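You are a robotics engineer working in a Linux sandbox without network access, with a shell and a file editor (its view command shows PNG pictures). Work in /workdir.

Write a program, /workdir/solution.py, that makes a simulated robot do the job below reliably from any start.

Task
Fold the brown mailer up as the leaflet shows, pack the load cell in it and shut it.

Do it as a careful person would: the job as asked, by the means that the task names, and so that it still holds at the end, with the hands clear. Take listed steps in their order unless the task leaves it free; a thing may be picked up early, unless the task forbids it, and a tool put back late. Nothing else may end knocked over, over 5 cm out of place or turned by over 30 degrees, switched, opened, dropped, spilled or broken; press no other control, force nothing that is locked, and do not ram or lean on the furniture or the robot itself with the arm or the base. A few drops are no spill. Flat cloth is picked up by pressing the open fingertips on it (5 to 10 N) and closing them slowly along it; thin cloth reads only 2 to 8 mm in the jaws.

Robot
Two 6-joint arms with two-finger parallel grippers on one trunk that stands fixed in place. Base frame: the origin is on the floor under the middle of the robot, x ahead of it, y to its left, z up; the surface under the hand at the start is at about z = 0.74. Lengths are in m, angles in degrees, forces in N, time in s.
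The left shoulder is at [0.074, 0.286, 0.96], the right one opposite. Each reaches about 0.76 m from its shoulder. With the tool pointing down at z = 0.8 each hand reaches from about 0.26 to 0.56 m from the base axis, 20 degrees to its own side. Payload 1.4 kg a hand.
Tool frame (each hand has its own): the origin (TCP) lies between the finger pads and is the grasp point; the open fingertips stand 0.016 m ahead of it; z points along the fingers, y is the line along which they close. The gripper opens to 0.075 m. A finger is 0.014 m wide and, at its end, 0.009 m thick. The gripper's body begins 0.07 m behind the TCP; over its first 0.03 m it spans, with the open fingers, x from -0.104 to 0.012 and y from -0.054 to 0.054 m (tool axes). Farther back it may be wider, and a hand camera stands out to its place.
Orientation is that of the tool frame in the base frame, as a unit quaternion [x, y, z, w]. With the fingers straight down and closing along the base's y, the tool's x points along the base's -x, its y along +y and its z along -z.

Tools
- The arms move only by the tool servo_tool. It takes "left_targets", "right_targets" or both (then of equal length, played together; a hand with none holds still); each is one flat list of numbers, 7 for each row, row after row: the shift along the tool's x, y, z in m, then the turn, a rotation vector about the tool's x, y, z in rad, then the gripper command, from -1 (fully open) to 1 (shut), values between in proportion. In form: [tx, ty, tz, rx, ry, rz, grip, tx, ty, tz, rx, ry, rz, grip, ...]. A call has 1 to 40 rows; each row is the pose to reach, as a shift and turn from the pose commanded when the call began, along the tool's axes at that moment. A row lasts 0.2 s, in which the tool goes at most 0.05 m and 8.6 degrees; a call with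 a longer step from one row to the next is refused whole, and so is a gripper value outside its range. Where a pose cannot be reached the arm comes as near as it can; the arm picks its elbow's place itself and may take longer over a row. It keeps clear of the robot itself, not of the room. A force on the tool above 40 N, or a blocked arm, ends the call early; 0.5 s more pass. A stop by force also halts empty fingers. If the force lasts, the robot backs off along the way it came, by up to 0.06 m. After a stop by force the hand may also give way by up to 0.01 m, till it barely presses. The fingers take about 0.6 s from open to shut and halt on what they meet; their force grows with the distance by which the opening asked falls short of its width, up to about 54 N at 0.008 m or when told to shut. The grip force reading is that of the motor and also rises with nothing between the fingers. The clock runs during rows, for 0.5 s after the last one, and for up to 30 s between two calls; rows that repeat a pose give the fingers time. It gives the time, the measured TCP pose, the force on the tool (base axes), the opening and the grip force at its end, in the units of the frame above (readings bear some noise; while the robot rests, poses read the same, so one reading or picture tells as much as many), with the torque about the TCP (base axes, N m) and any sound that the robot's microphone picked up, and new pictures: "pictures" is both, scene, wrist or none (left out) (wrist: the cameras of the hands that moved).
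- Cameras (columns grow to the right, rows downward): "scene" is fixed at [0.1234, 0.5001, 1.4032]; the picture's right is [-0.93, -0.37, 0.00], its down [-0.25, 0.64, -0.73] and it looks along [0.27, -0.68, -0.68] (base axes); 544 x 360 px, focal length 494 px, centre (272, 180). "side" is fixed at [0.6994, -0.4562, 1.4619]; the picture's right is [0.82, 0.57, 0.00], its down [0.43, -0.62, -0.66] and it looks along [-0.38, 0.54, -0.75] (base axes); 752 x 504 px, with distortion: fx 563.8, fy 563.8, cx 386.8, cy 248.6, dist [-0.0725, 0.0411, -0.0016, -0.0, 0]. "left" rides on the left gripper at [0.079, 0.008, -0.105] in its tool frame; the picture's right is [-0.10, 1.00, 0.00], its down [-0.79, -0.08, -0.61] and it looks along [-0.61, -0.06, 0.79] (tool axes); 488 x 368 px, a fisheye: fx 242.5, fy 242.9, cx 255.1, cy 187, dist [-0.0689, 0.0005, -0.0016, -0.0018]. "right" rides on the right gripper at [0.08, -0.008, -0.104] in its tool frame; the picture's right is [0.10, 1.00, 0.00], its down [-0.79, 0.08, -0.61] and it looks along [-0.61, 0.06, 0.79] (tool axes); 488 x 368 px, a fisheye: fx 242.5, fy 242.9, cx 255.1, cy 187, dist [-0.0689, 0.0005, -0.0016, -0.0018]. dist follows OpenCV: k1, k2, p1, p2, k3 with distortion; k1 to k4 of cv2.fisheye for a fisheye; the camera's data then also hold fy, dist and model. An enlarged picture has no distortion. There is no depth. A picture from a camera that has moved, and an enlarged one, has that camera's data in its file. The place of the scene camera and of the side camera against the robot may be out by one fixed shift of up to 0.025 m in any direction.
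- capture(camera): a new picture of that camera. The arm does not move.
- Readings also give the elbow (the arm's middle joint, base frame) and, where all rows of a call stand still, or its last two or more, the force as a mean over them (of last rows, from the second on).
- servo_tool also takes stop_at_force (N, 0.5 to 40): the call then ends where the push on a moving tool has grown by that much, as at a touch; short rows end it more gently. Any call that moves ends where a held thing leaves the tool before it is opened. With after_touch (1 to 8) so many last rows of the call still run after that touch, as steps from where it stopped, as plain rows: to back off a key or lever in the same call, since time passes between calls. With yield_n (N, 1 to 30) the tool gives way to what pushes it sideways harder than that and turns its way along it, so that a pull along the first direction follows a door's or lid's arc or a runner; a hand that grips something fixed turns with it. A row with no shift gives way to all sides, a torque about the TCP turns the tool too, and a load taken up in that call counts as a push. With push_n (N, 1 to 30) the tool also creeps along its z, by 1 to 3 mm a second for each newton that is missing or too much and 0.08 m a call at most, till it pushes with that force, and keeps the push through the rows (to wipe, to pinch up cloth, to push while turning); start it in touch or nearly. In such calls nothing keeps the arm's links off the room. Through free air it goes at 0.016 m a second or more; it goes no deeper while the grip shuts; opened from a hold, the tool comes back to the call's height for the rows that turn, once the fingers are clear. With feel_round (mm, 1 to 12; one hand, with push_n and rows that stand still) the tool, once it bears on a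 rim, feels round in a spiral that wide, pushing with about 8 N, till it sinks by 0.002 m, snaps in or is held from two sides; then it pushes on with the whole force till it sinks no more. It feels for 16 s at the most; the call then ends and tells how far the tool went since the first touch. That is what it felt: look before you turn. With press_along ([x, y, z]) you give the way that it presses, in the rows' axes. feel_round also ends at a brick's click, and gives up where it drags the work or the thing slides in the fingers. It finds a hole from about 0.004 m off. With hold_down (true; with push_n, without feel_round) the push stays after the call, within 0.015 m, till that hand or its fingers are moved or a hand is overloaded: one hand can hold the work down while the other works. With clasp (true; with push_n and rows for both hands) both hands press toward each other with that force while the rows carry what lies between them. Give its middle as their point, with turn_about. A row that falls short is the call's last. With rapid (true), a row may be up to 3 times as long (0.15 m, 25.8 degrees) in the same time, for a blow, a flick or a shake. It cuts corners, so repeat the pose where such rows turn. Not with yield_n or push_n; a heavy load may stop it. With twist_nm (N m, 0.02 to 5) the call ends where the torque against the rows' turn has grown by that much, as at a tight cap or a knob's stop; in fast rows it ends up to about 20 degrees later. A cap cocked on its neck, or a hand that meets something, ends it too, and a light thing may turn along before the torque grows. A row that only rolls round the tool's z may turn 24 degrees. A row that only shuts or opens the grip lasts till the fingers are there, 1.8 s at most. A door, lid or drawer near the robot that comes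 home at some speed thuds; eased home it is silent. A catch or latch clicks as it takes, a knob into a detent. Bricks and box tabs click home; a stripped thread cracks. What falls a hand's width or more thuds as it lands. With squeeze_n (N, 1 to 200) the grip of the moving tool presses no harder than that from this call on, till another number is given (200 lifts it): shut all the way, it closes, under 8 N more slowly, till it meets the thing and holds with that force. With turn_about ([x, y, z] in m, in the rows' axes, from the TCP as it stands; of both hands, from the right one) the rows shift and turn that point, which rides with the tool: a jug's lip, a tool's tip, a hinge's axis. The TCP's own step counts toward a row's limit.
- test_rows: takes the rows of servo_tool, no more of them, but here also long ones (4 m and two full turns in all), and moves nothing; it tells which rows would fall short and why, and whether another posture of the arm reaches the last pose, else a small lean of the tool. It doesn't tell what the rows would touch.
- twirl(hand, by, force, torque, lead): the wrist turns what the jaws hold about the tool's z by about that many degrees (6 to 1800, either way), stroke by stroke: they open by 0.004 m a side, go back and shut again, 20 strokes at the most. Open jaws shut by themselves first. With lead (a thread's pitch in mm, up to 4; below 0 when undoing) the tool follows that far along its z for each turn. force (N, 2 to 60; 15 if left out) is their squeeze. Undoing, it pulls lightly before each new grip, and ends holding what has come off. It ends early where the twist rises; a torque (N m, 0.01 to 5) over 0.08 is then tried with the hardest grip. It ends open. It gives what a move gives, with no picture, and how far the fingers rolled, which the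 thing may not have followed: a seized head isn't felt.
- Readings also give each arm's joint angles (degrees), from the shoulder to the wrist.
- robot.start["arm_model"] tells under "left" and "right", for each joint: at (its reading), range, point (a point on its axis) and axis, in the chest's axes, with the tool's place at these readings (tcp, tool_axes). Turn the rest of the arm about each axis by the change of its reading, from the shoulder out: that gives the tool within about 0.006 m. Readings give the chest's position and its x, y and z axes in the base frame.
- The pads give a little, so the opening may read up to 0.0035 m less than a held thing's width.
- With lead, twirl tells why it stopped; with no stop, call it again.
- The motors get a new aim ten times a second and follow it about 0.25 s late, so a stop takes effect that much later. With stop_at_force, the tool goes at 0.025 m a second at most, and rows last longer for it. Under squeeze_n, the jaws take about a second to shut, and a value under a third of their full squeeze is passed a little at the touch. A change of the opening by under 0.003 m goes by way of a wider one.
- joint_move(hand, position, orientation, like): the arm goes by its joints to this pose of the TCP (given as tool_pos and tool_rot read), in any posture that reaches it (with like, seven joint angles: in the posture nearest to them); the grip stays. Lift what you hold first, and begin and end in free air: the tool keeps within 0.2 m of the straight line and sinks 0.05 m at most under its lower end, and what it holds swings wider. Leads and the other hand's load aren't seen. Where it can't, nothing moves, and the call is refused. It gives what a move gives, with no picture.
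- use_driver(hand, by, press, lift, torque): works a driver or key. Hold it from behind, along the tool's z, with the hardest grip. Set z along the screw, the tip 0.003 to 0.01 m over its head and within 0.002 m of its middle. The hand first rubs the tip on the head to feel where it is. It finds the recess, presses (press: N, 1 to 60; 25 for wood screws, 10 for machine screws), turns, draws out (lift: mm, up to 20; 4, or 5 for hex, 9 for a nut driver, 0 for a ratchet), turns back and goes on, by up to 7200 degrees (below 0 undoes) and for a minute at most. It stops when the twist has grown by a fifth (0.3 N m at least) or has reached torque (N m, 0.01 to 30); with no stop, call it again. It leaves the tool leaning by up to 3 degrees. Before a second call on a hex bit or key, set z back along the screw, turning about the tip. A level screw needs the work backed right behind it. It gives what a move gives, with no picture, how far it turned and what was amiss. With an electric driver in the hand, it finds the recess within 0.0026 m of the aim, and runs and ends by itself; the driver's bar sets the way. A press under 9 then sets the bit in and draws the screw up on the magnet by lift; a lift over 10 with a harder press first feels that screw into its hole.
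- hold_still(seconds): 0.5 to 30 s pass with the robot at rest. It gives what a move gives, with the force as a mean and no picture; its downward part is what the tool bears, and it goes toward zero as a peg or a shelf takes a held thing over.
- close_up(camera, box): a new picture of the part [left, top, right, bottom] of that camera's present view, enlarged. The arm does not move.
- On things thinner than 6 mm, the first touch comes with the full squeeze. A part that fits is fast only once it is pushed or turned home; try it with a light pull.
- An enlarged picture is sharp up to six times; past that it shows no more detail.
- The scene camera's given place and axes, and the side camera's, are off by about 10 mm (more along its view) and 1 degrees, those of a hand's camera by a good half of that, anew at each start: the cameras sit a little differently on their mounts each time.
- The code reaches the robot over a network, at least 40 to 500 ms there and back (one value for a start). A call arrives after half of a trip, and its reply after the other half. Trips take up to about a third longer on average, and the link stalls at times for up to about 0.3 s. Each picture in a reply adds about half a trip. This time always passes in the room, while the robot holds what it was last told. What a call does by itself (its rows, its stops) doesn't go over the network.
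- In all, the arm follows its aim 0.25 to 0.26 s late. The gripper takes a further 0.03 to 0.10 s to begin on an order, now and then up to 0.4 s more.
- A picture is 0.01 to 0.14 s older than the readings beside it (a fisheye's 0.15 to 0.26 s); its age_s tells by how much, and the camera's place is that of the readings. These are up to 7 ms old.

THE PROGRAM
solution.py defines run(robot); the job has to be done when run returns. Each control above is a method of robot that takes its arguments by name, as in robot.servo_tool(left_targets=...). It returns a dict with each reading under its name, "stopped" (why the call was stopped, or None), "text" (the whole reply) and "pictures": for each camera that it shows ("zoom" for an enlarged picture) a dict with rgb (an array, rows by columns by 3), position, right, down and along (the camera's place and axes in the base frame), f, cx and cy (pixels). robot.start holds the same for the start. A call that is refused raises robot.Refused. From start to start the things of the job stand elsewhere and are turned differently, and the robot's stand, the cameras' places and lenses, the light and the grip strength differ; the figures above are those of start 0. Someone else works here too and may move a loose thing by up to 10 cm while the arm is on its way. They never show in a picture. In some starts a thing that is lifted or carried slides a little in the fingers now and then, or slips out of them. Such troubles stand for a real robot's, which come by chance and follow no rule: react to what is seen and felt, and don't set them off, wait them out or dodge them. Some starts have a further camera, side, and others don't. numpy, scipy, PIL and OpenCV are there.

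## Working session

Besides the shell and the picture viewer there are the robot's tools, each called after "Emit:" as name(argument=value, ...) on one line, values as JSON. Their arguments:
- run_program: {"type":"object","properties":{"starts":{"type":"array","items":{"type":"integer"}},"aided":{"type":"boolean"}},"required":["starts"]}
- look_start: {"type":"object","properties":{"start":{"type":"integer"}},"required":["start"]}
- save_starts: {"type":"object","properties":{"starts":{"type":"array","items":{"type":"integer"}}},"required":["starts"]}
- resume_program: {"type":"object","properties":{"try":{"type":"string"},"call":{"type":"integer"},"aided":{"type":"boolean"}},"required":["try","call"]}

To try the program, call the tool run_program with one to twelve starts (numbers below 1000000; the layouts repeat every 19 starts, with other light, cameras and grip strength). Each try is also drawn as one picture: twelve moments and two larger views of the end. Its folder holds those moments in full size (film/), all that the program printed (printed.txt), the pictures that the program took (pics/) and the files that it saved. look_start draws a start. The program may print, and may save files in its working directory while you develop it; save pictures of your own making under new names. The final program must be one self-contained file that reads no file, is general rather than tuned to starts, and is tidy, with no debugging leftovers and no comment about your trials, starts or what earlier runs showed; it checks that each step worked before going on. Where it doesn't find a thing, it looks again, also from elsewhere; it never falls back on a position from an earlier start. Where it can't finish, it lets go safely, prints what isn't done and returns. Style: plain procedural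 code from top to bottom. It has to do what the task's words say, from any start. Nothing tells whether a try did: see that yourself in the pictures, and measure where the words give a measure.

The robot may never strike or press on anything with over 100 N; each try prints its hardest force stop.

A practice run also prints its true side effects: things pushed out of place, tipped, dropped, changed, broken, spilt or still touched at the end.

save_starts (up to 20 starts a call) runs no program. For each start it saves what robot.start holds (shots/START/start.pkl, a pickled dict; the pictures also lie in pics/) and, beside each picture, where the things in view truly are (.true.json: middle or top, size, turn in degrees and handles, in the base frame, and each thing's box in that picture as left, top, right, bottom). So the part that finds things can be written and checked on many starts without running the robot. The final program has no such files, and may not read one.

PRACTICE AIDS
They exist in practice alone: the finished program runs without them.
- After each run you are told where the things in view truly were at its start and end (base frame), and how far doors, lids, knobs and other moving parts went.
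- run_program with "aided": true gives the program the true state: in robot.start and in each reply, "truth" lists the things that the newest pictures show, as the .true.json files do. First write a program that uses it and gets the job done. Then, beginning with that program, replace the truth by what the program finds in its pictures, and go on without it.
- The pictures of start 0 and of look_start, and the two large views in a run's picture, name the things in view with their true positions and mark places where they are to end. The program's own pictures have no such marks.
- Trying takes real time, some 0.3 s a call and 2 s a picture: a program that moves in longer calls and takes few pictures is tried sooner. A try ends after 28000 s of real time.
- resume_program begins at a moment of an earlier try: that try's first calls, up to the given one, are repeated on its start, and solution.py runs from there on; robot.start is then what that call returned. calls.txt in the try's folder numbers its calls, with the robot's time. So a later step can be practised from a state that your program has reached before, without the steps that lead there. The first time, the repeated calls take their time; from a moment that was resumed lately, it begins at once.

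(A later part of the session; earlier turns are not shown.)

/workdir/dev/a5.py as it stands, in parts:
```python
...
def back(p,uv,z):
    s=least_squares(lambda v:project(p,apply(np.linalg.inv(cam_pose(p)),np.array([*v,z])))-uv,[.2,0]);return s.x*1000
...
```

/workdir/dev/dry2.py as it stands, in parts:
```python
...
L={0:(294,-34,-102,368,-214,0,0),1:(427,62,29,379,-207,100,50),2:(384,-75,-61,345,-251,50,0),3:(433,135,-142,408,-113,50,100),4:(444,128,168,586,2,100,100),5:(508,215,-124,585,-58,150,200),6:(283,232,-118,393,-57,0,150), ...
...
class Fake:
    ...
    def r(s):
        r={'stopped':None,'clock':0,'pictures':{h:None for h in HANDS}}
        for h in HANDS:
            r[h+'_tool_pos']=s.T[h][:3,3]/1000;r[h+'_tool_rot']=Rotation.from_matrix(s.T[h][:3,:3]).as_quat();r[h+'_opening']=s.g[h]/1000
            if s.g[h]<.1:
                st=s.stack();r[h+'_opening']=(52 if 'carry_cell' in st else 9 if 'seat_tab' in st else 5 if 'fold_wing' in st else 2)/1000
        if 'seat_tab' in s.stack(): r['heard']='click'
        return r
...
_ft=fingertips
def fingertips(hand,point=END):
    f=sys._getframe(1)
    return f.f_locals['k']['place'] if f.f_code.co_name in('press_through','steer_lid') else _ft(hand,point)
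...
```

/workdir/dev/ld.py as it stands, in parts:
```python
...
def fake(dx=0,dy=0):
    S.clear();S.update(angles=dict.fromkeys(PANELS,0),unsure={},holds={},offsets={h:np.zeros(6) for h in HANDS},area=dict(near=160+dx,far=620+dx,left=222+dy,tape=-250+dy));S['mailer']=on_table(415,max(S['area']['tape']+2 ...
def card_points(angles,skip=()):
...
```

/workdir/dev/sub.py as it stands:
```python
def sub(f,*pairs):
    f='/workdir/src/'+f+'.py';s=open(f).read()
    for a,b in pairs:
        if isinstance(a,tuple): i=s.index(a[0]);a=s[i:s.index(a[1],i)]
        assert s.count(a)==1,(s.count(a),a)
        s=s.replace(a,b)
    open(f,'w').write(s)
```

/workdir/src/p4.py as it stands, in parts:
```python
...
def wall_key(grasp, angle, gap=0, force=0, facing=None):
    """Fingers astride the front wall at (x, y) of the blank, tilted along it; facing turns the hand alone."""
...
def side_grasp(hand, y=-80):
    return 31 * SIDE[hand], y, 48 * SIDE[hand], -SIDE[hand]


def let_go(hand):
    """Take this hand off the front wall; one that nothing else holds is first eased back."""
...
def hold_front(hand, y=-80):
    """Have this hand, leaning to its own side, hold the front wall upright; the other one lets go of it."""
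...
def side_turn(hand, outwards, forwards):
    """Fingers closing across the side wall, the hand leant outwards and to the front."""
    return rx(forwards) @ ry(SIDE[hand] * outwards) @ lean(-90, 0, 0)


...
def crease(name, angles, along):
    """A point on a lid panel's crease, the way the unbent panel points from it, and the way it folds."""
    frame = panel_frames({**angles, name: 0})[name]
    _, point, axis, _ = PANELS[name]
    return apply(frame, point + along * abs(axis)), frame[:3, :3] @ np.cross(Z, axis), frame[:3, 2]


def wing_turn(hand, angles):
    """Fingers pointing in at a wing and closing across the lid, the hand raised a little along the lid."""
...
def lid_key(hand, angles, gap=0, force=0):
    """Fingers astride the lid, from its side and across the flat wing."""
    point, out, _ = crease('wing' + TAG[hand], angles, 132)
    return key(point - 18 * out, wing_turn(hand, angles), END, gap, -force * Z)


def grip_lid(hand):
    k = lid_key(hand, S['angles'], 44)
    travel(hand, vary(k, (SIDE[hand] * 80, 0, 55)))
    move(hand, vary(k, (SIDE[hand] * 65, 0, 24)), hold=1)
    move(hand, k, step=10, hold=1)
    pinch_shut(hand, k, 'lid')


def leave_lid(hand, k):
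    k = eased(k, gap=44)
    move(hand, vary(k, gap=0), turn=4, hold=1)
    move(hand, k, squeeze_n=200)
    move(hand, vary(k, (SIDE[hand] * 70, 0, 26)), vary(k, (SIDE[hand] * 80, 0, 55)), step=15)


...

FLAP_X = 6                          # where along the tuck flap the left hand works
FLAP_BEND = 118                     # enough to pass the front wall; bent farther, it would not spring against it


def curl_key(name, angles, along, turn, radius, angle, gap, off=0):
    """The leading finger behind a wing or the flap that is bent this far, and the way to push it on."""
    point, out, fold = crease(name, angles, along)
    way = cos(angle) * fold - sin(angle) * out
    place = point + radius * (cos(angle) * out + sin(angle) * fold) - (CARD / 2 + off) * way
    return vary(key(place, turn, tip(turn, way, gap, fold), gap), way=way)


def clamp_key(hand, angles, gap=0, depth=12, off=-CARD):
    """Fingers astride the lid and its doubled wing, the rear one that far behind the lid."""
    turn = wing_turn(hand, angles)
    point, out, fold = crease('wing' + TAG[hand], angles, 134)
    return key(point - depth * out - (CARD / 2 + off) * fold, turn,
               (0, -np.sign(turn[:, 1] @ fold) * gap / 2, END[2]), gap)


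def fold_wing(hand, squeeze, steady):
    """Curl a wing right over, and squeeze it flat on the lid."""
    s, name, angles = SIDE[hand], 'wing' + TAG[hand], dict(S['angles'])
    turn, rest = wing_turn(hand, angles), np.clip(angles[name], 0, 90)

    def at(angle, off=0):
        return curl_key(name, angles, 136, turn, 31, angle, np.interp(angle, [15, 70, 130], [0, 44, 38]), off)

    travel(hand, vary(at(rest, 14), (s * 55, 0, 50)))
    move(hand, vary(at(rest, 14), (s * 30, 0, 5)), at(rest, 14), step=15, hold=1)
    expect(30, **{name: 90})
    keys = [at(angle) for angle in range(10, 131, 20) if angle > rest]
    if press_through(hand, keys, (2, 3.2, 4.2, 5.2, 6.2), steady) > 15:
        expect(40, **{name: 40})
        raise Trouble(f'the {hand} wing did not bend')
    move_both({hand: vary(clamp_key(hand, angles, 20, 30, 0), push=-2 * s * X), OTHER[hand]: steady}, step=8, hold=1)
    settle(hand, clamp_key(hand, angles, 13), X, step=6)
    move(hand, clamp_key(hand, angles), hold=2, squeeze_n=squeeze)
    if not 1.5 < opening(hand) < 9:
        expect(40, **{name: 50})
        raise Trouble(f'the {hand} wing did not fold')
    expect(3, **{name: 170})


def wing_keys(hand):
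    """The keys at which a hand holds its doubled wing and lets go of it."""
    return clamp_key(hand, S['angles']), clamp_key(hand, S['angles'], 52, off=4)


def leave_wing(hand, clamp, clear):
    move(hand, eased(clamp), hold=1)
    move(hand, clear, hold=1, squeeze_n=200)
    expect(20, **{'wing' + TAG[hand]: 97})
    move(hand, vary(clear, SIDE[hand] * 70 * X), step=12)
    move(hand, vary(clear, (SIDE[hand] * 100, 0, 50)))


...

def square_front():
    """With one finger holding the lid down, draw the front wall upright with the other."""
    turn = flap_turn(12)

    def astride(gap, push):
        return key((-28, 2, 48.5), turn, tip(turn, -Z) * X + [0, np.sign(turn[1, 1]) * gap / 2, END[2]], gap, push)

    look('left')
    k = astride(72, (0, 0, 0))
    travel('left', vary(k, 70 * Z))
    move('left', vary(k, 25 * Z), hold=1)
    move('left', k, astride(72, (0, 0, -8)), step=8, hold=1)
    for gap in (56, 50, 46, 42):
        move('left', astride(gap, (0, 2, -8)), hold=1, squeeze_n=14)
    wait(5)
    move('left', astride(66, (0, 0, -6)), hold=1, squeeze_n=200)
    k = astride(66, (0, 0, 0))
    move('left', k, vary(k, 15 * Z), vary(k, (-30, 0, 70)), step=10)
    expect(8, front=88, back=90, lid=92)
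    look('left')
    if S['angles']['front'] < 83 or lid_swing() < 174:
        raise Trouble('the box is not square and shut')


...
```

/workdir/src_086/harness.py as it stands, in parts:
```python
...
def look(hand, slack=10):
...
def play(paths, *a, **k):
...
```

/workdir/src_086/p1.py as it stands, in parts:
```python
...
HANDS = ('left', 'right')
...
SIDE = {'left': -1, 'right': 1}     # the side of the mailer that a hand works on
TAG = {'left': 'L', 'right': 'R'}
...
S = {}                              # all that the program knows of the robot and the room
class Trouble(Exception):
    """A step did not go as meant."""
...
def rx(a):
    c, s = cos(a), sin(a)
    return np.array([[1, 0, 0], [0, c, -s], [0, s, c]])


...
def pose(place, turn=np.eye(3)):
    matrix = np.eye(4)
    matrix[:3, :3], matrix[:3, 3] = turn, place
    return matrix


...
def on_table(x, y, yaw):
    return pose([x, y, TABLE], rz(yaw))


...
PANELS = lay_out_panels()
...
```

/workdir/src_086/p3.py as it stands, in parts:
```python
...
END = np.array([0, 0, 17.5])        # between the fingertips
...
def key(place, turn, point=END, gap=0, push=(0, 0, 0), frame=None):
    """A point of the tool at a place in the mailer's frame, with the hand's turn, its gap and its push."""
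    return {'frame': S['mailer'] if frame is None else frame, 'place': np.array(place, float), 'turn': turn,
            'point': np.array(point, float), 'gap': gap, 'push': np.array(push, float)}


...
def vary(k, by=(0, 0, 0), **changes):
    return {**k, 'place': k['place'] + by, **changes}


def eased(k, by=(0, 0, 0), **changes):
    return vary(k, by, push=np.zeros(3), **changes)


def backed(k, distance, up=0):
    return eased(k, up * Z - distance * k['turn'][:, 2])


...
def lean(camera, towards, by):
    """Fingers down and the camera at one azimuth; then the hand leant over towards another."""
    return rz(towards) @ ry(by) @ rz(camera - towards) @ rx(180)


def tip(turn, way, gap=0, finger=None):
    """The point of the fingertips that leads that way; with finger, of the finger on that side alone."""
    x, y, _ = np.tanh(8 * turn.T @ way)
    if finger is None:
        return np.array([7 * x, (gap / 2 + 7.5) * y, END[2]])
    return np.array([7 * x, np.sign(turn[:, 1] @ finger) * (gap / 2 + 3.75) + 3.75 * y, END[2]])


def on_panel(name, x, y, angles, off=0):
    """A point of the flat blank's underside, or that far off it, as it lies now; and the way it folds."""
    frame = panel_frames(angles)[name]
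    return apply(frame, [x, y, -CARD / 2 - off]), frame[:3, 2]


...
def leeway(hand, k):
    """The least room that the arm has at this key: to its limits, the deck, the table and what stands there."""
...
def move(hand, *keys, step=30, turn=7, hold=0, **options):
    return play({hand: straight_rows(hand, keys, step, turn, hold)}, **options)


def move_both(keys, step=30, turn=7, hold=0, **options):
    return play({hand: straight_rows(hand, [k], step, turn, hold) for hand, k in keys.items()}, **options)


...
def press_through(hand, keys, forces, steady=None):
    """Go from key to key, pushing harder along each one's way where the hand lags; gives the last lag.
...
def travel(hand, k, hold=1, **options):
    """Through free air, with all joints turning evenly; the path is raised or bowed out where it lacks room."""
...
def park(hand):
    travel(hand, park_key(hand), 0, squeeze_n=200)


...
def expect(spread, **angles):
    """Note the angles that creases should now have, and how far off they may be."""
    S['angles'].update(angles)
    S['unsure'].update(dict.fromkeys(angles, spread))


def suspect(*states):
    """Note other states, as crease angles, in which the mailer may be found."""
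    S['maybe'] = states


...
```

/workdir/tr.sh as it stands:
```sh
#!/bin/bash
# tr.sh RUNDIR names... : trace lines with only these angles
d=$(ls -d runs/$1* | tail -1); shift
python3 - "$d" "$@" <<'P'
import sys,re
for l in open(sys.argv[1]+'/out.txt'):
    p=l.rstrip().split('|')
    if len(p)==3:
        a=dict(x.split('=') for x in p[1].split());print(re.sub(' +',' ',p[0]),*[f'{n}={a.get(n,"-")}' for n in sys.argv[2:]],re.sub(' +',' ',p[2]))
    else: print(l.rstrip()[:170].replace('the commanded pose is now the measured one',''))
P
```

```bash
cd /workdir; ./tr.sh 087_start12 flap back lid front | awk '/^== 12/{f=1} f' | cut -c1-150; python3 dev/fw.py 87.12:386:410:l; cat dev/fw.py
```

```text
== 12 shut the lid call 322 t 677.4
  325 look l [444  82 -88] [-2.1  3.7  0.6] front=86/87 back=89/88 q 0.94
  332 look r [444  84 -88] [-2.1  6.3  0.7] front=87/87 back=87/88 q 0.93
  352 look l [441  80 -89] [-1.6  4.6  1. ] front=86/87 back=87/87 lid=-1/-1 wingR=170/172 q 0.97
  373 look l [439  81 -89] [-1.3  4.5  1.1] front=85/87 back=88/86 wingL=95/96 q 0.97
 387 steer_lid:1813 l[ 2 42 130] g26.5 r[46 49 87] g4.2  flap=114 back=86 lid=- front=87  [439 75 741] -89.0 0
   push [5.3 0.2]
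   (forced miss)
 394 steer_lid:2126 l[ 4 5 130] g26.8  flap=111 back=90 lid=9 front=87  [438 75 746] -90.0 6
 396 steer_lid:2126 l[ 8 -15 123] g26.7  flap=113 back=92 lid=12 front=87  [412 69 741] -90.0 0
 398 steer_lid:2126 l[ 9 -23 118] g28.1  flap=116 back=92 lid=16 front=87  [412 69 741] -90.0 0
 400 steer_lid:2126 l[ 10 -32 107] g30.2  flap=118 back=92 lid=26 front=87  [412 69 741] -90.0 0
 402 steer_lid:2126 l[ 11 -42 92] g30.7  flap=117 back=92 lid=42 front=87  [414 69 741] -91.0 0
 404 steer_lid:2126 l[ 11 -47 81] g32.4  flap=116 back=92 lid=52 front=87  [414 69 741] -91.0 0
 406 steer_lid:2126 l[ 13 -48 70] g32.4  flap=112 back=92 lid=64 front=87  [418 68 741] -90.0 0
 408 tuck_flap_in:1902 l[ 12 -50 71] g59.7  flap=94 back=92 lid=65 front=79  [418 68 741] -90.0 0
 410 shut_lid:1921 l[ 10 -54 51] g59.7  flap=88 back=92 lid=92 front=79  [418 68 741] -90.0 0
 412 shut_lid:1923 l[-18 -50 121] g59.7  flap=88 back=92 lid=92 front=79  [418 68 741] -90.0 0
  414 look l [417  72 -90] [-1.   4.   0.3] front=79/79 back=92/92 lid=93/92 flap=83/88 wingR=97/103 q 0.99
== 13 square the front wall call 414 t 814.8
  416 look l [418  72 -90] [0.1 4.3 0.2] front=78/79 back=92/92 q 1.00
 419 square_front:1939 l[-20 -32 73] g71.5  flap=88 back=92 lid=92 front=79  [418 68 741] -90.0 0
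 421 square_front:1940 l[-22 -38 43] g72.1  flap=88 back=92 lid=92 front=79  [418 68 741] -90.0 0
 423 square_front:1942 l[-24 -25 45] g56.9  flap=88 back=92 lid=92 front=79  [421 69 741] -91.0 0
 425 square_front:1942 l[-24 -23 45] g52.1  flap=88 back=92 lid=92 front=84  [421 69 741] -91.0 0
 427 square_front:1942 l[-24 -21 45] g50.7  flap=88 back=92 lid=92 front=89  [423 69 741] -92.0 0
 429 square_front:1942 l[-24 -22 46] g43.3  flap=88 back=92 lid=92 front=89  [423 69 741] -92.0 0
 432 square_front:1944 l[-23 -27 44] g66.4  flap=88 back=92 lid=92 front=89  [431 70 741] -93.0 0
 434 square_front:1946 l[-52 -34 113] g66.1  flap=88 back=92 lid=92 front=89  [431 70 741] -93.0 0
  436 look l [429  74 -93] [-2.3  3.9  0.5] front=87/89 back=91/92 lid=96/92 q 0.99
DONE t 855.7
## 87.12
386 steer_ l [  3.  25. 130.] [  2.  60. 130.] g26.5 Fest [ 2. -1. -6.] read [-2. -2.  6.] 
388 leave_ l [  3.  25. 130.] [  2.  60. 130.] g26.5 Fest [ 2. -1. -6.] read [-1. -2.  6.] 
389 leave_ l [  3.  17. 130.] [  2.  52. 129.] g26.5 Fest [ 2.  0. -7.] read [-3. -2.  6.] 
390 leave_ l [  3.  17. 130.] [  2.  52. 129.] g26.8 Fest [ 2.  0. -7.] read [-2. -2.  5.] 
391 leave_ l [  3.  17. 130.] [  2.  52. 129.] g26.8 Fest [ 2.  0. -7.] read [-2. -1.  5.] 
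393 steer_ l [  4. -13. 129.] [  3.  22. 131.] g26.8 Fest [ 0. -1.  1.] read [ 2. 10.  1.] 
395 steer_ l [  8. -32. 120.] [  8.   2. 126.] g26.7 Fest [ 0. -1. -0.] read [3. 7. 1.] 
397 steer_ l [  9. -40. 113.] [  9.  -5. 123.] g28.1 Fest [ 1. -0. -4.] read [-1.  2.  5.] 
399 steer_ l [ 10. -50. 100.] [ 10. -14. 114.] g30.2 Fest [ 2.  1. -6.] read [-1. -1.  6.] 
401 steer_ l [ 11. -60.  84.] [ 11. -24. 100.] g30.7 Fest [ 2.  2. -6.] read [-1. -0.  4.] 
403 steer_ l [ 11. -65.  72.] [ 11. -28.  90.] g32.4 Fest [ 2.  2. -5.] read [-2. -3.  5.] 
405 steer_ l [ 12. -66.  60.] [ 13. -31.  80.] g32.4 Fest [ 1.  1. -4.] read [1. 4. 2.] 
407 tuck_f l [ 12. -83.  72.] [ 12. -16.  71.] g59.7 Fest [-0. -0. -3.] read [1. 2. 3.] 
409 shut_l l [ 10. -87.  52.] [ 10. -20.  50.] g59.7 Fest [-0. -1. -8.] read [-0.  0.  8.] 
import sys,glob,pickle
exec(open('/workdir/dev/ld.py').read())
for spec in sys.argv[1:]:
    r,a,b,*H=spec.split(':');LOG=pickle.load(open(rundir(r)+'/log.pkl','rb'));print('##',r)
    for i,e in enumerate(LOG[:-1]):
        if not int(a)<=e[0]<=int(b) or 'left_tool_pos' not in e[2] or e[1][-1] in('snapshot','park','set_aim','stand_back'): continue
        S.update(e[4]);S['reply']=e[2];aim=LOG[i+1][3]
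        h={'l':'left','r':'right'}[H[0]] if H else min(HANDS,key=lambda h:reading(h)[2,3])
        q=inverse(h,reading(h))[0];tau=STIFFNESS*np.radians(inverse(h,aim[h])[0]-q);J=jacobian(h,q,END);W=np.diag(1/np.sqrt(STIFFNESS))
        F=S['mailer'][:3,:3].T@np.linalg.lstsq(W@J.T,W@tau,rcond=None)[0]
        T=inv(S['mailer'])@tool_pose(h);g=opening(h);tips=apply(T,[[0,-g/2-4,17.5],[0,g/2+4,17.5]]);tips=tips[tips[:,1].argsort()]
        print(e[0],e[1][-1][:6],h[0],*tips,'g%.1f'%g,'Fest',F,'read',S['mailer'][:3,:3].T@np.array(e[2][h+'_wrist_force']),*(['q',q] if len(H)>1 else []),'STOP' if e[2]['stopped'] else '')
```

```bash
cd /workdir; cp -r src src_087; cat > /tmp/e1.py <<'E'
exec(open('dev/sub.py').read())
sub('p4',
(("FLAP_X = 6 ","def curl_key"),'''FLAP_X = 6                          # where along the tuck flap the left hand works
LID_TILT = 28                       # the lid's lean at which it makes an upright vee with the bent flap
VEE_GAP = 28                        # bends the flap enough to pass the front wall, yet leaves it its spring


def lid_swing():
    """How far the lid has come from lying flat behind the tray; 180 is shut."""
    return S['angles']['back'] + S['angles']['lid']


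def wing_spot(angles):
    """Where along the lid a hand works on a wing: farther out, as the lid comes down over the side wall."""
    return np.interp(angles['back'] + angles['lid'], [105, 140], [135, 153])


'''),
("crease('wing' + TAG[hand], angles, 134)","crease('wing' + TAG[hand], angles, wing_spot(angles))"),
("curl_key(name, angles, 136, turn, 31,","curl_key(name, angles, wing_spot(angles), turn, 31,"),
(("def wing_keys(hand):","def square_front"),'''def leave_wing(hand):
    """Open the fingers where they are, let the doubled wing spring out of them, and draw them away."""
    clamp = clamp_key(hand, S['angles'])
    error = fingertips(hand, clamp['point']) - clamp['place']
    clamp, clear = vary(clamp, error), vary(clamp_key(hand, S['angles'], 52, off=4), error)
    move(hand, clamp, step=10, hold=1)
    move(hand, vary(clamp, gap=12), hold=1, squeeze_n=200)
    move(hand, clear, step=4, hold=1)
    expect(20, **{'wing' + TAG[hand]: 97})
    move(hand, vary(clear, SIDE[hand] * 70 * X), step=12)
    move(hand, vary(clear, (SIDE[hand] * 100, 0, 50)))


def turn_lid(back, lid):
    """Bring the lid to these angles with the right hand, which clamps it; gives the key that holds it there."""
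    stages = np.linspace((S['angles']['back'], S['angles']['lid']), (back, lid), 5)
    keys = [vary(clamp_key('right', {'back': back, 'lid': lid}), push=-2 * Z) for back, lid in stages]
    clamp = vary(keys[-1], push=Y / 2 - 7 * Z)
    expect(8, back=back, lid=lid)
    move('right', *keys[1:], clamp, step=8, turn=4, hold=1)
    return clamp


def fold_right_wing():
    """Fold this wing and keep hold of it, while the left hand steadies the lid, or else the front wall."""
    if S['angles']['wingR'] > 130:
        expect(20, wingR=100)
    park('right')
    look('left')
    steady = lid_key('left', S['angles'], force=5)
    if S['angles']['wingL'] < 70:
        grip_lid('left')
        move('left', steady)
    else:
        hold_front('left')
    look('right', 5)
    fold_wing('right', 50, S['holds'].get('left', steady))
    clamp = turn_lid(min(S['angles']['back'], 88), min(S['angles']['lid'], 5))
    if S['holds']:
        let_go('left')
    else:
        leave_lid('left', steady)
    return clamp


def fold_left_wing(steady):
    look('left', 5)
    if S['angles']['wingL'] < 75:
        fold_wing('left', 15, steady)
        leave_wing('left')
        look('left', 5)
    if S['angles']['wingL'] < 75:
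        raise Trouble('the left wing does not stay in')


def flap_turn(forwards):
    return rx(forwards) @ lean(180, 180, 30)


def rear_tip(turn, gap):
    """The lowest corner on the inside of the finger that is farther from the robot."""
    return tip(turn, -Z) * X + [0, np.sign(turn[1, 1]) * gap / 2, END[2]]


def lid_top_key(lid, forwards, gap, force, back=90):
    """The rear finger on the lid and the front one beyond the flap's crease, the hand bearing down."""
    turn = flap_turn(forwards)
    place, _ = on_panel('lid', FLAP_X, 152, {'back': back, 'lid': lid})
    return key(place, turn, rear_tip(turn, gap), gap, -force * Z)


def fold_flap():
    """Curl the flap over while the right hand holds the lid, and pinch the two so that it cannot spring back."""
    clamp = turn_lid(90, LID_TILT)
    look('left', 5)
    angles = dict(S['angles'])

    def at(angle, off=0):
        turn, gap = flap_turn(np.interp(angle, [0, 90], [20, 0])), np.interp(angle, [0, 55], [0, 48])
        return curl_key('flap', angles, FLAP_X, turn, 34, angle, gap, off)

    rest = max(angles['flap'], 0)
    travel('left', vary(at(rest, 14), 45 * Z))
    move('left', at(rest, 14), step=15, hold=1)
    expect(30, flap=55)
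    keys = [at(angle) for angle in (8, 22, 38, 55, 72, 90, 106) if angle > min(rest, 100)]
    if press_through('left', keys, (2, 4, 5.5, 6.5, 7.5, 8.5), clamp) > 10:
        raise Trouble('the tuck flap did not bend')
    play({'left': [(S['aim']['left'], VEE_GAP)] * 3}, squeeze_n=30)
    pinch = lid_top_key(angles['lid'], 0, VEE_GAP, 3.5, angles['back'])
    move_both({'left': pinch, 'right': clamp}, step=8, hold=1)
    if fingertips('left', pinch['point'])[2] > pinch['place'][2] + 10:
        raise Trouble('the tuck flap slipped out')


def tuck_flap_in():
    """Swing the lid down, the hand turning with it, till the flap is behind the front wall; then let the flap go."""
    keys = [lid_top_key(lid, lid - LID_TILT, VEE_GAP, 3.5) for lid in (38, 48, 58, 69)]
    expect(8, front=82, back=90)
    expect(14, lid=92, flap=86)
    suspect({'lid': 50, 'flap': 50})
    move('left', *keys, step=6, turn=3, hold=1)
    for force in (4.5, 6, 8):
        if fingertips('left', keys[-1]['point'])[2] > keys[-1]['place'][2] + 3:
            move('left', vary(keys[-1], push=-force * Z), hold=1)
    move('left', lid_top_key(71, 26, 33, 4), lid_top_key(72, 14, 44, 4), lid_top_key(74, 0, 60, 4),
         step=8, turn=4, hold=1, squeeze_n=200)


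def shut_lid():
    """Fold the wings and the flap, swing the lid down so that they enter the tray, and press it home."""
    if lid_swing() > 120:
        look('left')
    if lid_swing() < 155:
        fold_left_wing(fold_right_wing())
        fold_flap()
        leave_wing('right')
        tuck_flap_in()
        park('right')
    else:
        travel('left', vary(lid_top_key(74, 0, 60, 0), 50 * Z))
        expect(14, lid=92)
    move('left', *[lid_top_key(lid, 0, 60, force) for lid, force in ((82, 4), (90, 5), (90, 10))], step=6, hold=3)
    k = lid_top_key(90, 0, 60, 0)
    move('left', k, vary(k, 15 * Z), vary(k, (-30, 0, 70)), step=10)
    look('left')
    if lid_swing() < 172:
        raise Trouble('the lid does not stay shut')


'''),
("tip(turn, -Z) * X + [0, np.sign(turn[1, 1]) * gap / 2, END[2]], gap, push)","rear_tip(turn, gap), gap, push)"),
)
E
python3 /tmp/e1.py; grep -n "park('right')" src/p4.py | tail -3; cat dev/dry2.py; cat mk.py
```

```text
95:    park('right')
762:    park('right')
853:        park('right')
import sys,time,traceback
for f in 'p1 p2 p3 p4'.split(): exec(compile(open(f'/workdir/src/{f}.py').read(),f,'exec'))
np.set_printoptions(suppress=True,linewidth=200,precision=0)
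L={0:(294,-34,-102,368,-214,0,0),1:(427,62,29,379,-207,100,50),2:(384,-75,-61,345,-251,50,0),3:(433,135,-142,408,-113,50,100),4:(444,128,168,586,2,100,100),5:(508,215,-124,585,-58,150,200),6:(283,232,-118,393,-57,0,150),7:(331,88,-96,330,-127,0,150),8:(351,118,-61,596,8,100,100),9:(247,26,-53,415,-170,0,0),10:(400,43,-73,547,-141,50,100),11:(316,95,161,406,-132,0,50),12:(390,60,-1,379,-176,100,50),13:(402,144,158,577,-107,100,150),14:(245,207,-67,437,-1,0,200),15:(331,99,-65,564,11,50,150),16:(356,103,-56,463,-94,50,100),17:(491,187,132,590,-86,100,200),18:(419,126,-120,665,-32,150,150)}
FAR={0:616,1:616,2:648,3:620,4:748,5:764,6:572,7:596,8:660,9:556,10:656,11:564,12:644,13:692,14:532,15:644,16:564,17:668,18:756}
def arm_balls(h,T):
    q=inverse(h,T)[0];R=rz(SIDE[h]*q[0]);p=shoulder(h)+R@[20,0,0];P=[]
    for a,link in zip(q[1:4],LINKS): R=R@ry(a);p=p+R@link;P.append(p)
    return np.array([*np.linspace(P[0],P[1],7),P[2]+R@[-65,0,0],P[2]+R@[-50,0,-45]])
def dense(T,gap):
    c=hand_corners(T,gap);return ((c[:,:,None]+c[:,None])/2)[:,np.triu_indices(8)[0],np.triu_indices(8)[1]].reshape(-1,3)
class Fake:
    class Refused(Exception): pass
    def __init__(s,lay):
        s.T={h:pose([280,-SIDE[h]*200,970],lean(180,0,0)) for h in HANDS};s.g={h:75 for h in HANDS};s.lay=lay;s.worst={};s.n=0;s.rows=0
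    def r(s):
        r={'stopped':None,'clock':0,'pictures':{h:None for h in HANDS}}
        for h in HANDS:
            r[h+'_tool_pos']=s.T[h][:3,3]/1000;r[h+'_tool_rot']=Rotation.from_matrix(s.T[h][:3,:3]).as_quat();r[h+'_opening']=s.g[h]/1000
            if s.g[h]<.1:
                st=s.stack();r[h+'_opening']=(52 if 'carry_cell' in st else 9 if 'seat_tab' in st else 5 if 'fold_wing' in st else 2)/1000
        if 'seat_tab' in s.stack(): r['heard']='click'
        return r
    def stack(s): return [f.name for f in traceback.extract_stack() if f.filename in('p3','p4') and f.name not in('play','move','move_both','attempt','<lambda>')]
    def rec(s,n,v,h):
        if v<s.worst.get(n,(1e9,))[0]: s.worst[n]=(v,h[0]+':'+'/'.join(s.stack()[-3:])+':'+str([f.lineno for f in traceback.extract_stack() if f.filename=='p4'][-1:]))
    def servo_tool(s,**k):
        rows={h:np.reshape(k[h+'_targets'],(-1,7)) for h in HANDS if h+'_targets' in k};A=dict(s.T);dx,dy=s.lay[5:];s.n+=1
        for i in range(len(list(rows.values())[0])):
            s.rows+=1
            for h,R in rows.items():
                T=A[h]@pose(R[i,:3]*1000,spin(np.degrees(R[i,3:6])));D=inv(s.T[h])@T
                assert norm(D[:3,3])<49.9 and norm(spin_of(D[:3,:3]))<8.55,(D,s.stack())
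                same=np.allclose(T,s.T[h]);s.T[h]=T;s.g[h]=37.5*(1-R[i,6])
                if same: continue
                P=dense(T,s.g[h]);B=arm_balls(h,T);o=OTHER[h];OB=arm_balls(o,s.T[o])
                s.rec('reach',inverse(h,T)[1],h)
                s.rec('deck',min(box_distance(P,*DECK),box_distance(B,*DECK)-42),h)
                neck=np.array([[385+dx,-477+dy,822],[415+dx,-337+dy,748]]),np.array([[30,30,83],[24,24,8]])
                s.rec('neck',min(box_distance(P,*neck),box_distance(B,*neck)-42),h)
                s.rec('leaflet',(S['area']['far']+.3*(P[:,2]-740)-P[:,0]).min(),h)
                s.rec('hands',min(box_distance(apply(inv(s.T[o]),P),*hand_boxes(s.g[o])),box_distance(apply(inv(T),dense(s.T[o],s.g[o])),*hand_boxes(s.g[h])),box_distance(apply(inv(s.T[o]),B),*hand_boxes(75))-42,box_distance(apply(inv(T),OB),*hand_boxes(75))-42,norm(B[:,None]-OB,axis=2).min()-84),h)
                st=s.stack()
                if 'carry_cell' not in st and 'cell' in S: s.rec('cell',box_distance(P,np.array([[*S['cell'],758]]),np.array([[26,26,18]])) if 'shut_lid' not in st and 'square_front' not in st else 99,h)
                if (st[-1]=='travel' or st[-1]=='carry_cell' and T[2,3]>790) and S['mailer'] is not None:
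                    C=place_points(placed_panels(S['mailer'],S['angles']),COARSE_RIM[0],COARSE_RIM[2]);s.rec('card',box_distance(apply(inv(T),C),*hand_boxes(s.g[h])),h)
        return s.r()
    def capture(s,**k): return s.r()
    def hold_still(s,**k): return s.r()
    def joint_move(s,hand,position,orientation): s.T[hand]=pose(np.array(position)*1000,Rotation.from_quat(orientation).as_matrix());return s.r()
make_view=lambda h,p:{'hand':h}
def rough_fit(v,f,a,*_):
    a=dict(a)
    if 30<a['front']<40: a['front']=36
    if a['back']==85: a['back']=92
    return a['outerL']+a['outerR'],f,a
fine_fit=lambda v,f,a,*_,**k:(f,a,1)
find_disc=lambda *a:(S['cell'],1)
find_blank=lambda v:(S['mailer'],1)
camera_pose=lambda v:np.eye(4)
solve_calibration=lambda s:(S['mailer'],S['offsets'],S['mounts'],0)
find_work_area=lambda v:S['area']
NOTES=[]
_ft=fingertips
def fingertips(hand,point=END):
    f=sys._getframe(1)
    return f.f_locals['k']['place'] if f.f_code.co_name in('press_through','steer_lid') else _ft(hand,point)
def spy(name,f):
    g=globals()[name]
    def w(*a,**k):
        out=g(*a,**k);NOTES.append(f(a,out));return out
    globals()[name]=w
spy('slide_within_reach',lambda a,o:f"slide{planar(S['mailer'])}");spy('wedge_edge',lambda a,o:f'wedge{a[0][0]}{a[1]}');spy('lever_wall',lambda a,o:'lev');spy('carry_cell',lambda a,o:'cell')
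spy('grip_wall',lambda a,o:f'grip{a[0][0]}{a[1][2]}/{a[2]:.0f}' if abs(a[1][2])!=48 else '')
_cmd=command;NUD={}
def command(hand,k):
    T=_cmd(hand,k);a=norm(spin_of(T[:3,:3].T@forward(hand,joints_for(hand,k)[0])[:3,:3])) if joints_for(hand,k)[1]<=2 else 0
    if a>3:
        f=[f for f in traceback.extract_stack() if f.filename=='p4'][-1];n=f'{hand[0]}:{f.name}:{f.lineno}';NUD[n]=max(NUD.get(n,0),round(a))
    return T
def dry(i,lay):
    NUD.clear()
    R=Fake(lay);x,y,yaw,cx,cy,dx,dy=lay;S.clear();NOTES.clear();t0=time.time()
    S.update(robot=R,reply=R.r(),mailer=on_table(x,y,yaw),angles=dict.fromkeys(PANELS,0),unsure={},maybe=(),clicked=False,holds={},adrift=set(),aim=dict(R.T),gap=dict(R.g),offsets={h:np.zeros(6) for h in HANDS},cell=np.array([cx,cy]),area=dict(near=160+dx,far=FAR.get(i,max(560+dx,x+230*max(-sin(yaw),0)+40)),left=222+dy,tape=-250+dy))
    S['mounts']={h:pose([79,0,-105]) for h in HANDS}
    for name,step in STEPS:
        try: step()
        except Trouble as e: NOTES.append(f'\n   FAIL {name}: {e} '+'/'.join(f'{f.name}:{f.lineno}' for f in traceback.extract_tb(e.__traceback__)[1:]));break
    print(i,planar(S['mailer']),R.n,'calls',R.rows,'rows','%.0fs'%(time.time()-t0),*[n for n in NOTES if n])
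    print('    ',*[f'{n}={v:.0f}({w})' for n,(v,w) in R.worst.items() if v<(2 if n=='reach' else 12)],*[f'{n}~{a}' for n,a in NUD.items()],flush=True)
if __name__=='__main__':
    for i in [int(a) for a in sys.argv[1:]] or L: dry(i,L[i])
# mk.py [clean] [until=N] [from=RUN:STEP] [extra=file]
import sys,pickle,base64,glob
s=''.join(open(f'/workdir/src/p{i}.py').read() for i in (1,2,3,4));a=dict((x.split('=')+[1])[:2] for x in sys.argv[1:])
if 'clean' not in a:
    s+=open('/workdir/src/harness.py').read()
    if 'until' in a: s=s.replace('UNTIL = None','UNTIL = '+a['until'])
    if 'trace' in a: s=s.replace('TRACE = []','TRACE = %r'%[int(x) if x.isdigit() else x for x in a['trace'].split(',')])
    if 'budget' in a: s=s.replace('BUDGET = 190','BUDGET = '+a['budget'])
    if 'once' in a: s=s.replace('TRIES = 3','TRIES = 1')
    if 'cam' in a: s=s.replace("CAM = 'scene'",'CAM = %r'%a['cam'])
    if 'from' in a:
        M=[]
        for f in a['from'].split(','):
            r,k=f.split(':');d=glob.glob('/workdir/runs/%03d_start%s'%(int(r.split('.')[0]),(r.split('.')+['*'])[1]))[0];m=pickle.load(open(d+'/marks.pkl','rb'))[int(k)];M.append(m);print('resume',d.split('/')[-1],'call',m[1])
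        s=s.replace('STATE = None','STATE = %r'%base64.b64encode(pickle.dumps(M)).decode())
    if 'extra' in a: s+=open(a['extra']).read()
compile(s,'solution.py','exec');open('/workdir/solution.py','w').write(s)
```

```bash
cd /workdir; cat > /tmp/e2.py <<'E'
exec(open('dev/sub.py').read())
sub('p4',("""        tuck_flap_in()
        park('right')
""","""        park('right')
        tuck_flap_in()
"""))
E
python3 /tmp/e2.py
cat > dev/drylid.py <<'E'
import sys
sys.argv=sys.argv[:1]
src=open('/workdir/dev/dry2.py').read().split("if __name__")[0]
exec(src)
def fingertips(hand,point=END):
    f=sys._getframe(1);L=f.f_locals
    n=f.f_code.co_name
    if n=='press_through': return L['k']['place']
    if n=='fold_flap': return L['pinch']['place']
    if n=='tuck_flap_in': return L['keys'][-1]['place']
    if n=='leave_wing': return L['clamp']['place']
    return _ft(hand,point)
def rough_fit(v,f,a,*_): return -a['flap']*0+a['lid'],f,dict(a)
BOX=dict(front=87,back=88,lid=0,flap=0,outerL=90,outerR=90,topL=82,topR=82,innerL=98,innerR=98,frontearL=90,frontearR=90,backearL=90,backearR=90,wingL=0,wingR=0)
def one(x,y,yaw,dy,retry):
    NUD.clear();lay=(0,0,0,0,0,50,dy);R=Fake(lay);S.clear()
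    A={**dict.fromkeys(PANELS,0),**BOX}
    if retry: A.update(back=92,lid=retry,flap=45,wingL=97,wingR=103,front=80)
    S.update(robot=R,reply=R.r(),mailer=on_table(x,y,yaw),angles=A,unsure={},maybe=(),clicked=True,holds={},adrift=set(),aim=dict(R.T),gap=dict(R.g),offsets={h:np.zeros(6) for h in HANDS},area=dict(near=160,far=620,left=222+dy,tape=-250+dy))
    S['mounts']={h:pose([79,0,-105]) for h in HANDS};S['bench']=S['mailer'];msg=''
    try: shut_lid();square_front()
    except Trouble as e: msg=f'FAIL {e} '+'/'.join(f'{f.name}:{f.lineno}' for f in traceback.extract_tb(e.__traceback__)[1:])
    print(x,y,yaw,retry,msg,*[f'{n}={v:.0f}({w})' for n,(v,w) in R.worst.items() if v<(2 if n=='reach' else 12)],*[f'{n}~{a}' for n,a in NUD.items()],flush=True)
for retry in (0,50):
  for x,y,yaw,dy in ((403,40,-89,0),(415,40,-95,0),(440,40,-89,0),(415,110,-89,100),(440,110,-83,100),(403,210,-89,200),(440,210,-89,200),(420,210,-97,200)): one(x,y,yaw,dy,retry)
E
time python3 dev/drylid.py
```

```text
403 40 -89 0  card=6(l:shut_lid/fold_flap/travel:[817])
415 40 -95 0  card=6(l:shut_lid/fold_flap/travel:[817])
440 40 -89 0  card=5(l:shut_lid/fold_flap/travel:[817])
415 110 -89 0  card=7(l:shut_lid/fold_flap/travel:[817])
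440 110 -83 0  card=6(l:shut_lid/fold_flap/travel:[817])
403 210 -89 0  neck=2(r:shut_lid/park/travel:[852]) hands=11(r:shut_lid/leave_wing:[740]) card=7(l:shut_lid/fold_flap/travel:[817]) l:grip_lid:603~4 l:leave_lid:613~4 l:fold_wing:719~8 l:fold_wing:720~4 l:leave_wing:744~4 l:leave_wing:745~8
440 210 -89 0  neck=-3(r:shut_lid/park/travel:[852]) hands=11(r:shut_lid/leave_wing:[740]) card=7(l:shut_lid/fold_flap/travel:[817]) l:grip_lid:603~6 l:leave_lid:613~6 l:fold_wing:719~10 l:fold_wing:720~4 l:leave_wing:745~8
420 210 -97 0  neck=8(r:shut_lid/park/travel:[852]) hands=11(r:shut_lid/leave_wing:[740]) card=9(l:shut_lid/fold_flap/travel:[817]) l:grip_lid:603~10 l:grip_lid:604~8 l:leave_lid:613~10 l:fold_wing:719~14 l:fold_wing:720~8 l:fold_wing:723~4 l:leave_wing:744~8 l:leave_wing:745~13
403 40 -89 50 
415 40 -95 50  deck=9(r:shut_lid/fold_right_wing/fold_wing:[726])
440 40 -89 50 
415 110 -89 50 
440 110 -83 50 
403 210 -89 50  neck=2(r:shut_lid/park/travel:[852]) hands=11(r:shut_lid/leave_wing:[740])
440 210 -89 50  neck=-3(r:shut_lid/park/travel:[852]) hands=11(r:shut_lid/leave_wing:[740])
420 210 -97 50  deck=11(r:shut_lid/fold_right_wing/fold_wing:[720]) neck=8(r:shut_lid/park/travel:[852]) hands=11(r:shut_lid/leave_wing:[740]) l:grip_wall:235~6 l:grip_wall:236~4 l:let_go:324~6
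real	1m29.799s
user	1m27.839s
sys	0m0.404s
```

```bash
cd /workdir; cat > /tmp/c1.py <<'E'
exec(open('/workdir/dev/ld.py').read())
fake(50,100)
BOX=dict(front=80,back=92,lid=50,flap=45,outerL=90,outerR=90,topL=82,topR=82,innerL=98,innerR=98,frontearL=90,frontearR=90,backearL=90,backearR=90,wingL=97,wingR=103)
for lid,flap in ((45,35),(50,45),(50,60),(56,57),(62,50)):
    A={**BOX,'lid':lid,'flap':flap};S['angles']=A
    P=card_points(A,skip=('front',))
    k=wall_key(side_grasp('left'),80,30,facing=86)
    print(lid,flap,'hold',[round(clear(x,P,0)) for x in (backed(k,50,50),backed(k,30,10),k,wall_key(side_grasp('left'),90))], 'letgo',[round(clear(x,card_points({**A,'lid':5},skip=('front',)),0)) for x in (backed(k,25),backed(k,50,40))])
    turn=wing_turn('right',A);out=[]
    for ang,off in ((90,14),(110,0),(130,0)):
        k=curl_key('wingR',A,wing_spot(A),turn,31,ang,np.interp(ang,[15,70,130],[0,44,38]),off)
        out.append(round(clear(k,card_points(A,skip=('wingR',)),0)))
    out.append(round(clear(clamp_key('right',A,20,30,0),card_points(A,skip=('wingR','lid')),0)))
    print('   curl',out)
A={**BOX,'lid':28,'back':90,'flap':118};S['angles']=A
k=clamp_key('right',A,52,off=4);print('clear',clear(k,card_points(A,skip=('wingR','lid')),0),clear(vary(k,15*X),card_points(A,skip=('wingR','lid')),0))
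for lid in (28,48,58,64,69):
    A={**BOX,'lid':lid,'back':90,'flap':118,'front':88};k=lid_top_key(lid,lid-28,28,0)
    print(lid,'flap',clear(k,card_points(A,skip=[n for n in PANELS if n!='flap']),0),'rest',clear(k,card_points(A,skip=('flap','lid')),0))
A={**BOX,'lid':71,'back':90,'flap':100,'front':88}
for a in ((70,33,30.5),(71,26,33),(72,20,38),(72,14,44),(73,7,52),(74,0,60),(90,0,60)):
    A['lid']=a[0];k=lid_top_key(*a,0);print(a,'flap',clear(k,card_points(A,skip=[n for n in PANELS if n!='flap']),0),'rest',clear(k,card_points(A,skip=('flap','lid')),0))
E
python3 /tmp/c1.py
```

```text
45 35 hold [14, -7, -7, -8] letgo [4, 27]
   curl [9, 3, 7, 0]
50 45 hold [19, -2, -7, -7] letgo [4, 27]
   curl [7, -2, 3, 0]
50 60 hold [19, -2, -7, -7] letgo [4, 27]
   curl [7, -2, 3, -5]
56 57 hold [23, -5, -7, -7] letgo [4, 27]
   curl [4, -5, -3, -4]
62 50 hold [30, -5, -7, -7] letgo [4, 27]
   curl [4, -5, -5, -3]
clear 10.373066666275774 8.620291921757168
28 flap 0.36422517554805034 rest 38.85696856717182
48 flap 0.36170817151340096 rest 31.65217577753082
58 flap 0.35643605853525795 rest 18.38185050492867
64 flap 0.3496094768296394 rest 10.637851960502639
69 flap 0.33949790658456114 rest 4.964639097316974
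(70, 33, 30.5) flap -2.295103096519463 rest 3.6309526841603073
(71, 26, 33) flap 0.4015626258644891 rest 6.069768941017086
(72, 20, 38) flap 6.837409977845683 rest 9.024512958284914
(72, 14, 44) flap 14.191772885689524 rest 13.72524030473476
(73, 7, 52) flap 22.55619501595674 rest 22.02218341296066
(74, 0, 60) flap 23.594191714164808 rest 31.782206021959382
(90, 0, 60) flap 24.088770136333423 rest 28.31064922864949
```

```bash
cd /workdir; cat > /tmp/c1.py <<'E'
exec(open('/workdir/dev/ld.py').read())
fake(50,100)
BOX=dict(front=80,back=92,lid=50,flap=45,outerL=90,outerR=90,topL=82,topR=82,innerL=98,innerR=98,frontearL=90,frontearR=90,backearL=90,backearR=90,wingL=97,wingR=103)
def worst(k,A,skip):
    d={n:clear(k,card_points(A,skip=[m for m in PANELS if m!=n]),0) for n in PANELS if n not in skip};o=sorted(d,key=d.get)[:2];return ','.join(f'{n}{d[n]:.0f}' for n in o)
for lid,flap in ((50,45),(50,60),(56,57)):
  A={**BOX,'lid':lid,'flap':flap};S['angles']=A
  for spot in (147,153,158):
    wing_spot=lambda a:spot
    turn=wing_turn('right',A);out=[]
    for ang,off in ((90,14),(110,0),(130,0)):
        k=curl_key('wingR',A,wing_spot(A),turn,31,ang,np.interp(ang,[15,70,130],[0,44,38]),off)
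        out.append(worst(k,A,('wingR',)))
    out.append(worst(clamp_key('right',A,20,30,0),A,('wingR','lid')));out.append(worst(clamp_key('right',A,13),A,('wingR','lid')))
    print(lid,flap,spot,*out)
  for o,f in ((30,20),(35,30),(40,0)):
    k=key((-73.5,-20,50.5),side_turn('left',o,f));print('  press',o,f,worst(k,A,('topL','outerL','innerL','frontearL')),worst(vary(k,(-30,0,50)),A,()),leeway('left',k))
E
python3 /tmp/c1.py
```

```text
50 45 147 topR6,outerR6 topR-4,innerR-4 topR-0,innerR-0 flap-0,topR7 flap7,innerR10
50 45 153 outerR7,topR7 innerR-2,topR-2 topR3,innerR3 flap0,topR10 flap2,topR14
50 45 158 outerR8,topR8 topR1,innerR1 topR6,innerR6 flap-3,innerR13 flap-0,innerR17
  press 30 20 wingL7,lid13 lid34,wingL35 40.31887947426073
  press 35 30 wingL8,lid15 lid34,wingL35 28.374202069166813
  press 40 0 wingL8,lid18 lid35,wingL35 80.84272460013645
50 60 147 topR6,outerR6 topR-4,innerR-4 topR-0,innerR-0 flap-1,topR7 flap7,innerR10
50 60 153 outerR7,topR7 innerR-2,topR-2 topR3,innerR3 flap-5,topR10 flap1,topR14
50 60 158 outerR8,topR8 topR1,innerR1 flap3,topR6 flap-7,innerR13 flap-0,innerR17
  press 30 20 wingL7,lid13 lid34,wingL35 40.31887947426073
  press 35 30 wingL8,lid15 lid34,wingL35 28.374202069166813
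  press 40 0 wingL8,lid18 lid35,wingL35 80.84272460013645
56 57 147 topR4,outerR4 topR-6,outerR-5 topR-5,innerR-5 flap-0,topR1 topR5,innerR5
56 57 153 outerR4,topR4 topR-5,outerR-5 topR-3,outerR-3 flap-4,topR3 flap1,innerR8
56 57 158 outerR5,topR5 topR-4,innerR-4 topR-1,innerR-1 flap-6,topR6 flap-0,topR11
  press 30 20 wingL7,lid12 lid34,wingL36 40.31887947426073
  press 35 30 wingL7,lid13 lid35,wingL36 28.374202069166813
  press 40 0 wingL8,lid15 lid36,wingL37 80.84272460013645
```

```bash
cd /workdir; cat > /tmp/e2.py <<'E'
exec(open('dev/sub.py').read())
sub('p4',
("[105, 140], [135, 153])","[105, 140], [135, 151])"),
("""    turn, rest = wing_turn(hand, angles), np.clip(angles[name], 0, 90)

    def at(angle, off=0):
        return curl_key(name, angles, wing_spot(angles), turn, 31, angle, np.interp(angle, [15, 70, 130], [0, 44, 38]), off)
""","""    turn, along, rest = wing_turn(hand, angles), wing_spot(angles), np.clip(angles[name], 0, 90)

    def at(angle, off=0):
        gap = np.interp(angle, [15, 70, 130], [0, 44, 38])
        return curl_key(name, angles, along, turn, np.interp(along, [135, 151], [31, 25]), angle, gap, off)
"""),
("    move(hand, vary(clear, (SIDE[hand] * 100, 0, 50)))\n\n\ndef turn_lid","    move(hand, vary(clear, (SIDE[hand] * 90, 0, 70)))\n\n\ndef turn_lid"),
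(("def fold_right_wing():","def fold_left_wing"),'''def fold_right_wing():
    """Fold this wing and keep hold of it, while the left hand steadies the lid, or else the left wall."""
    if S['angles']['wingR'] > 130:
        expect(20, wingR=100)
    park('right')
    look('left')
    by_lid = S['angles']['wingL'] < 70
    if by_lid:
        steady = lid_key('left', S['angles'], force=5)
        grip_lid('left')
    else:
        steady = key((-73.5, -20, 50.5), side_turn('left', 35, 15), push=-10 * Z)
        travel('left', backed(steady, 50, 30))
        move('left', backed(steady, 15), eased(steady), step=12)
    move('left', steady, step=10)
    look('right', 5)
    fold_wing('right', 50, steady)
    clamp = turn_lid(min(S['angles']['back'], 88), min(S['angles']['lid'], 5))
    if by_lid:
        leave_lid('left', steady)
    else:
        move('left', eased(steady), backed(steady, 50, 30), step=15)
    return clamp


'''),
("travel('left', vary(at(rest, 14), 45 * Z))","travel('left', vary(at(rest, 14), (0, 12, 45)))"),
)
E
python3 /tmp/e2.py; sed -i 's/def one(x,y,yaw,dy,retry):/def one(x,y,yaw,dy,retry,dx=50):/; s/lay=(0,0,0,0,0,50,dy)/lay=(0,0,0,0,0,dx,dy)/' dev/drylid.py; python3 - <<'E'
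s=open('/workdir/dev/drylid.py').read()
s=s[:s.index('for retry in')]+'''for retry in (0,50):
  for x,y,yaw,dy,dx in ((403,40,-89,0,0),(440,40,-89,0,0),(403,210,-89,200,0),(425,210,-89,200,0),(440,210,-89,200,100),(420,160,-97,150,0)): one(x,y,yaw,dy,retry,dx)
'''
open('/workdir/dev/drylid.py','w').write(s)
E
python3 dev/drylid.py; grep -E '^(==|>>|FAILED|  [0-9]+ look|  !)' runs/087_start14/out.txt | cut -c1-170 | head -40
```

```text
403 40 -89 0  card=3(l:shut_lid/fold_flap/travel:[821])
440 40 -89 0  card=3(l:shut_lid/fold_flap/travel:[821])
403 210 -89 0  hands=11(r:shut_lid/leave_wing:[743]) card=6(l:shut_lid/fold_flap/travel:[821]) l:grip_lid:603~4 l:leave_lid:613~4 l:fold_wing:720~8 l:fold_wing:721~4 l:leave_wing:745~4 l:leave_wing:746~6
425 210 -89 0  hands=11(r:shut_lid/leave_wing:[741]) card=6(l:shut_lid/fold_flap/travel:[821]) l:grip_lid:603~4 l:leave_lid:613~4 l:fold_wing:720~8 l:leave_wing:745~4 l:leave_wing:746~6
440 210 -89 0  hands=11(r:shut_lid/leave_wing:[741]) card=6(l:shut_lid/fold_flap/travel:[821]) l:grip_lid:603~6 l:leave_lid:613~6 l:fold_wing:720~10 l:fold_wing:721~4 l:leave_wing:746~8
420 160 -97 0  hands=11(r:shut_lid/leave_wing:[741]) card=6(l:shut_lid/fold_flap/travel:[821]) l:grip_lid:603~6 l:leave_lid:613~6 l:fold_wing:720~10 l:fold_wing:721~4 l:leave_wing:745~4 l:leave_wing:746~8
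403 40 -89 50 
440 40 -89 50 
403 210 -89 50  hands=11(r:shut_lid/leave_wing:[743])
425 210 -89 50  hands=11(r:shut_lid/leave_wing:[741])
440 210 -89 50  hands=11(r:shut_lid/leave_wing:[741])
420 160 -97 50  deck=11(r:shut_lid/fold_right_wing/fold_wing:[721]) hands=11(r:shut_lid/leave_wing:[741])
== 0 find the blank call 0 t 0.0 
== 1 calibrate the arms call 10 t 12.3 
== 2 set the load cell aside call 39 t 81.5 {'tape': -36, 'near': 148, 'left': 428, 'far': 536}
== 3 raise the front wall call 55 t 124.1 
  58 look l [240 208 -66] [-5.3  1.2  0.8]  q 0.97
  67 look l [293 206 -65] [-5.9  2.1  0.1]  q 0.99
  75 look l [300 206 -65] [-5.1  1.8  0.4]  q 0.99
  83 look l [300 206 -65] [-5.1  2.2  0.4]  q 0.99
  86 look l [300 206 -65] [-5.1  2.   0.4]  q 0.99
  95 look l [304 206 -67] [-4.3  3.2  0.6] front=7/0 q 0.98
  104 look l [304 206 -69] [-5.   3.   0.5] front=5/0 q 0.99
  113 look l [304 205 -69] [-5.   2.8  0.6] front=4/6 q 0.98
  122 look l [303 205 -70] [-5.2  2.6  0.2] front=10/9 q 0.99
  130 look l [303 204 -70] [-4.9  2.1  0.1] front=11/9 q 0.99
  133 look l [303 204 -70] [-5.2  2.3  0.3] front=9/9 q 0.98
  144 look l [314 206 -72] [-5.1  2.6  0.2] front=22/29 q 0.97
  155 look l [318 208 -71] [-3.5  3.3  1. ] front=45/45 q 0.98
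== 4 raise the back wall call 155 t 454.7 
>> 155 Trying to raise the back wall: no hand reaches the front wall.
>> 160 Trying to raise the back wall: no hand reaches the front wall.
>> 162 Trying to raise the back wall: no hand reaches the front wall.
>> 164 Trying to raise the back wall: no hand reaches the front wall.
>> 166 Trying to raise the back wall: no hand reaches the front wall.
FAILED 4
```

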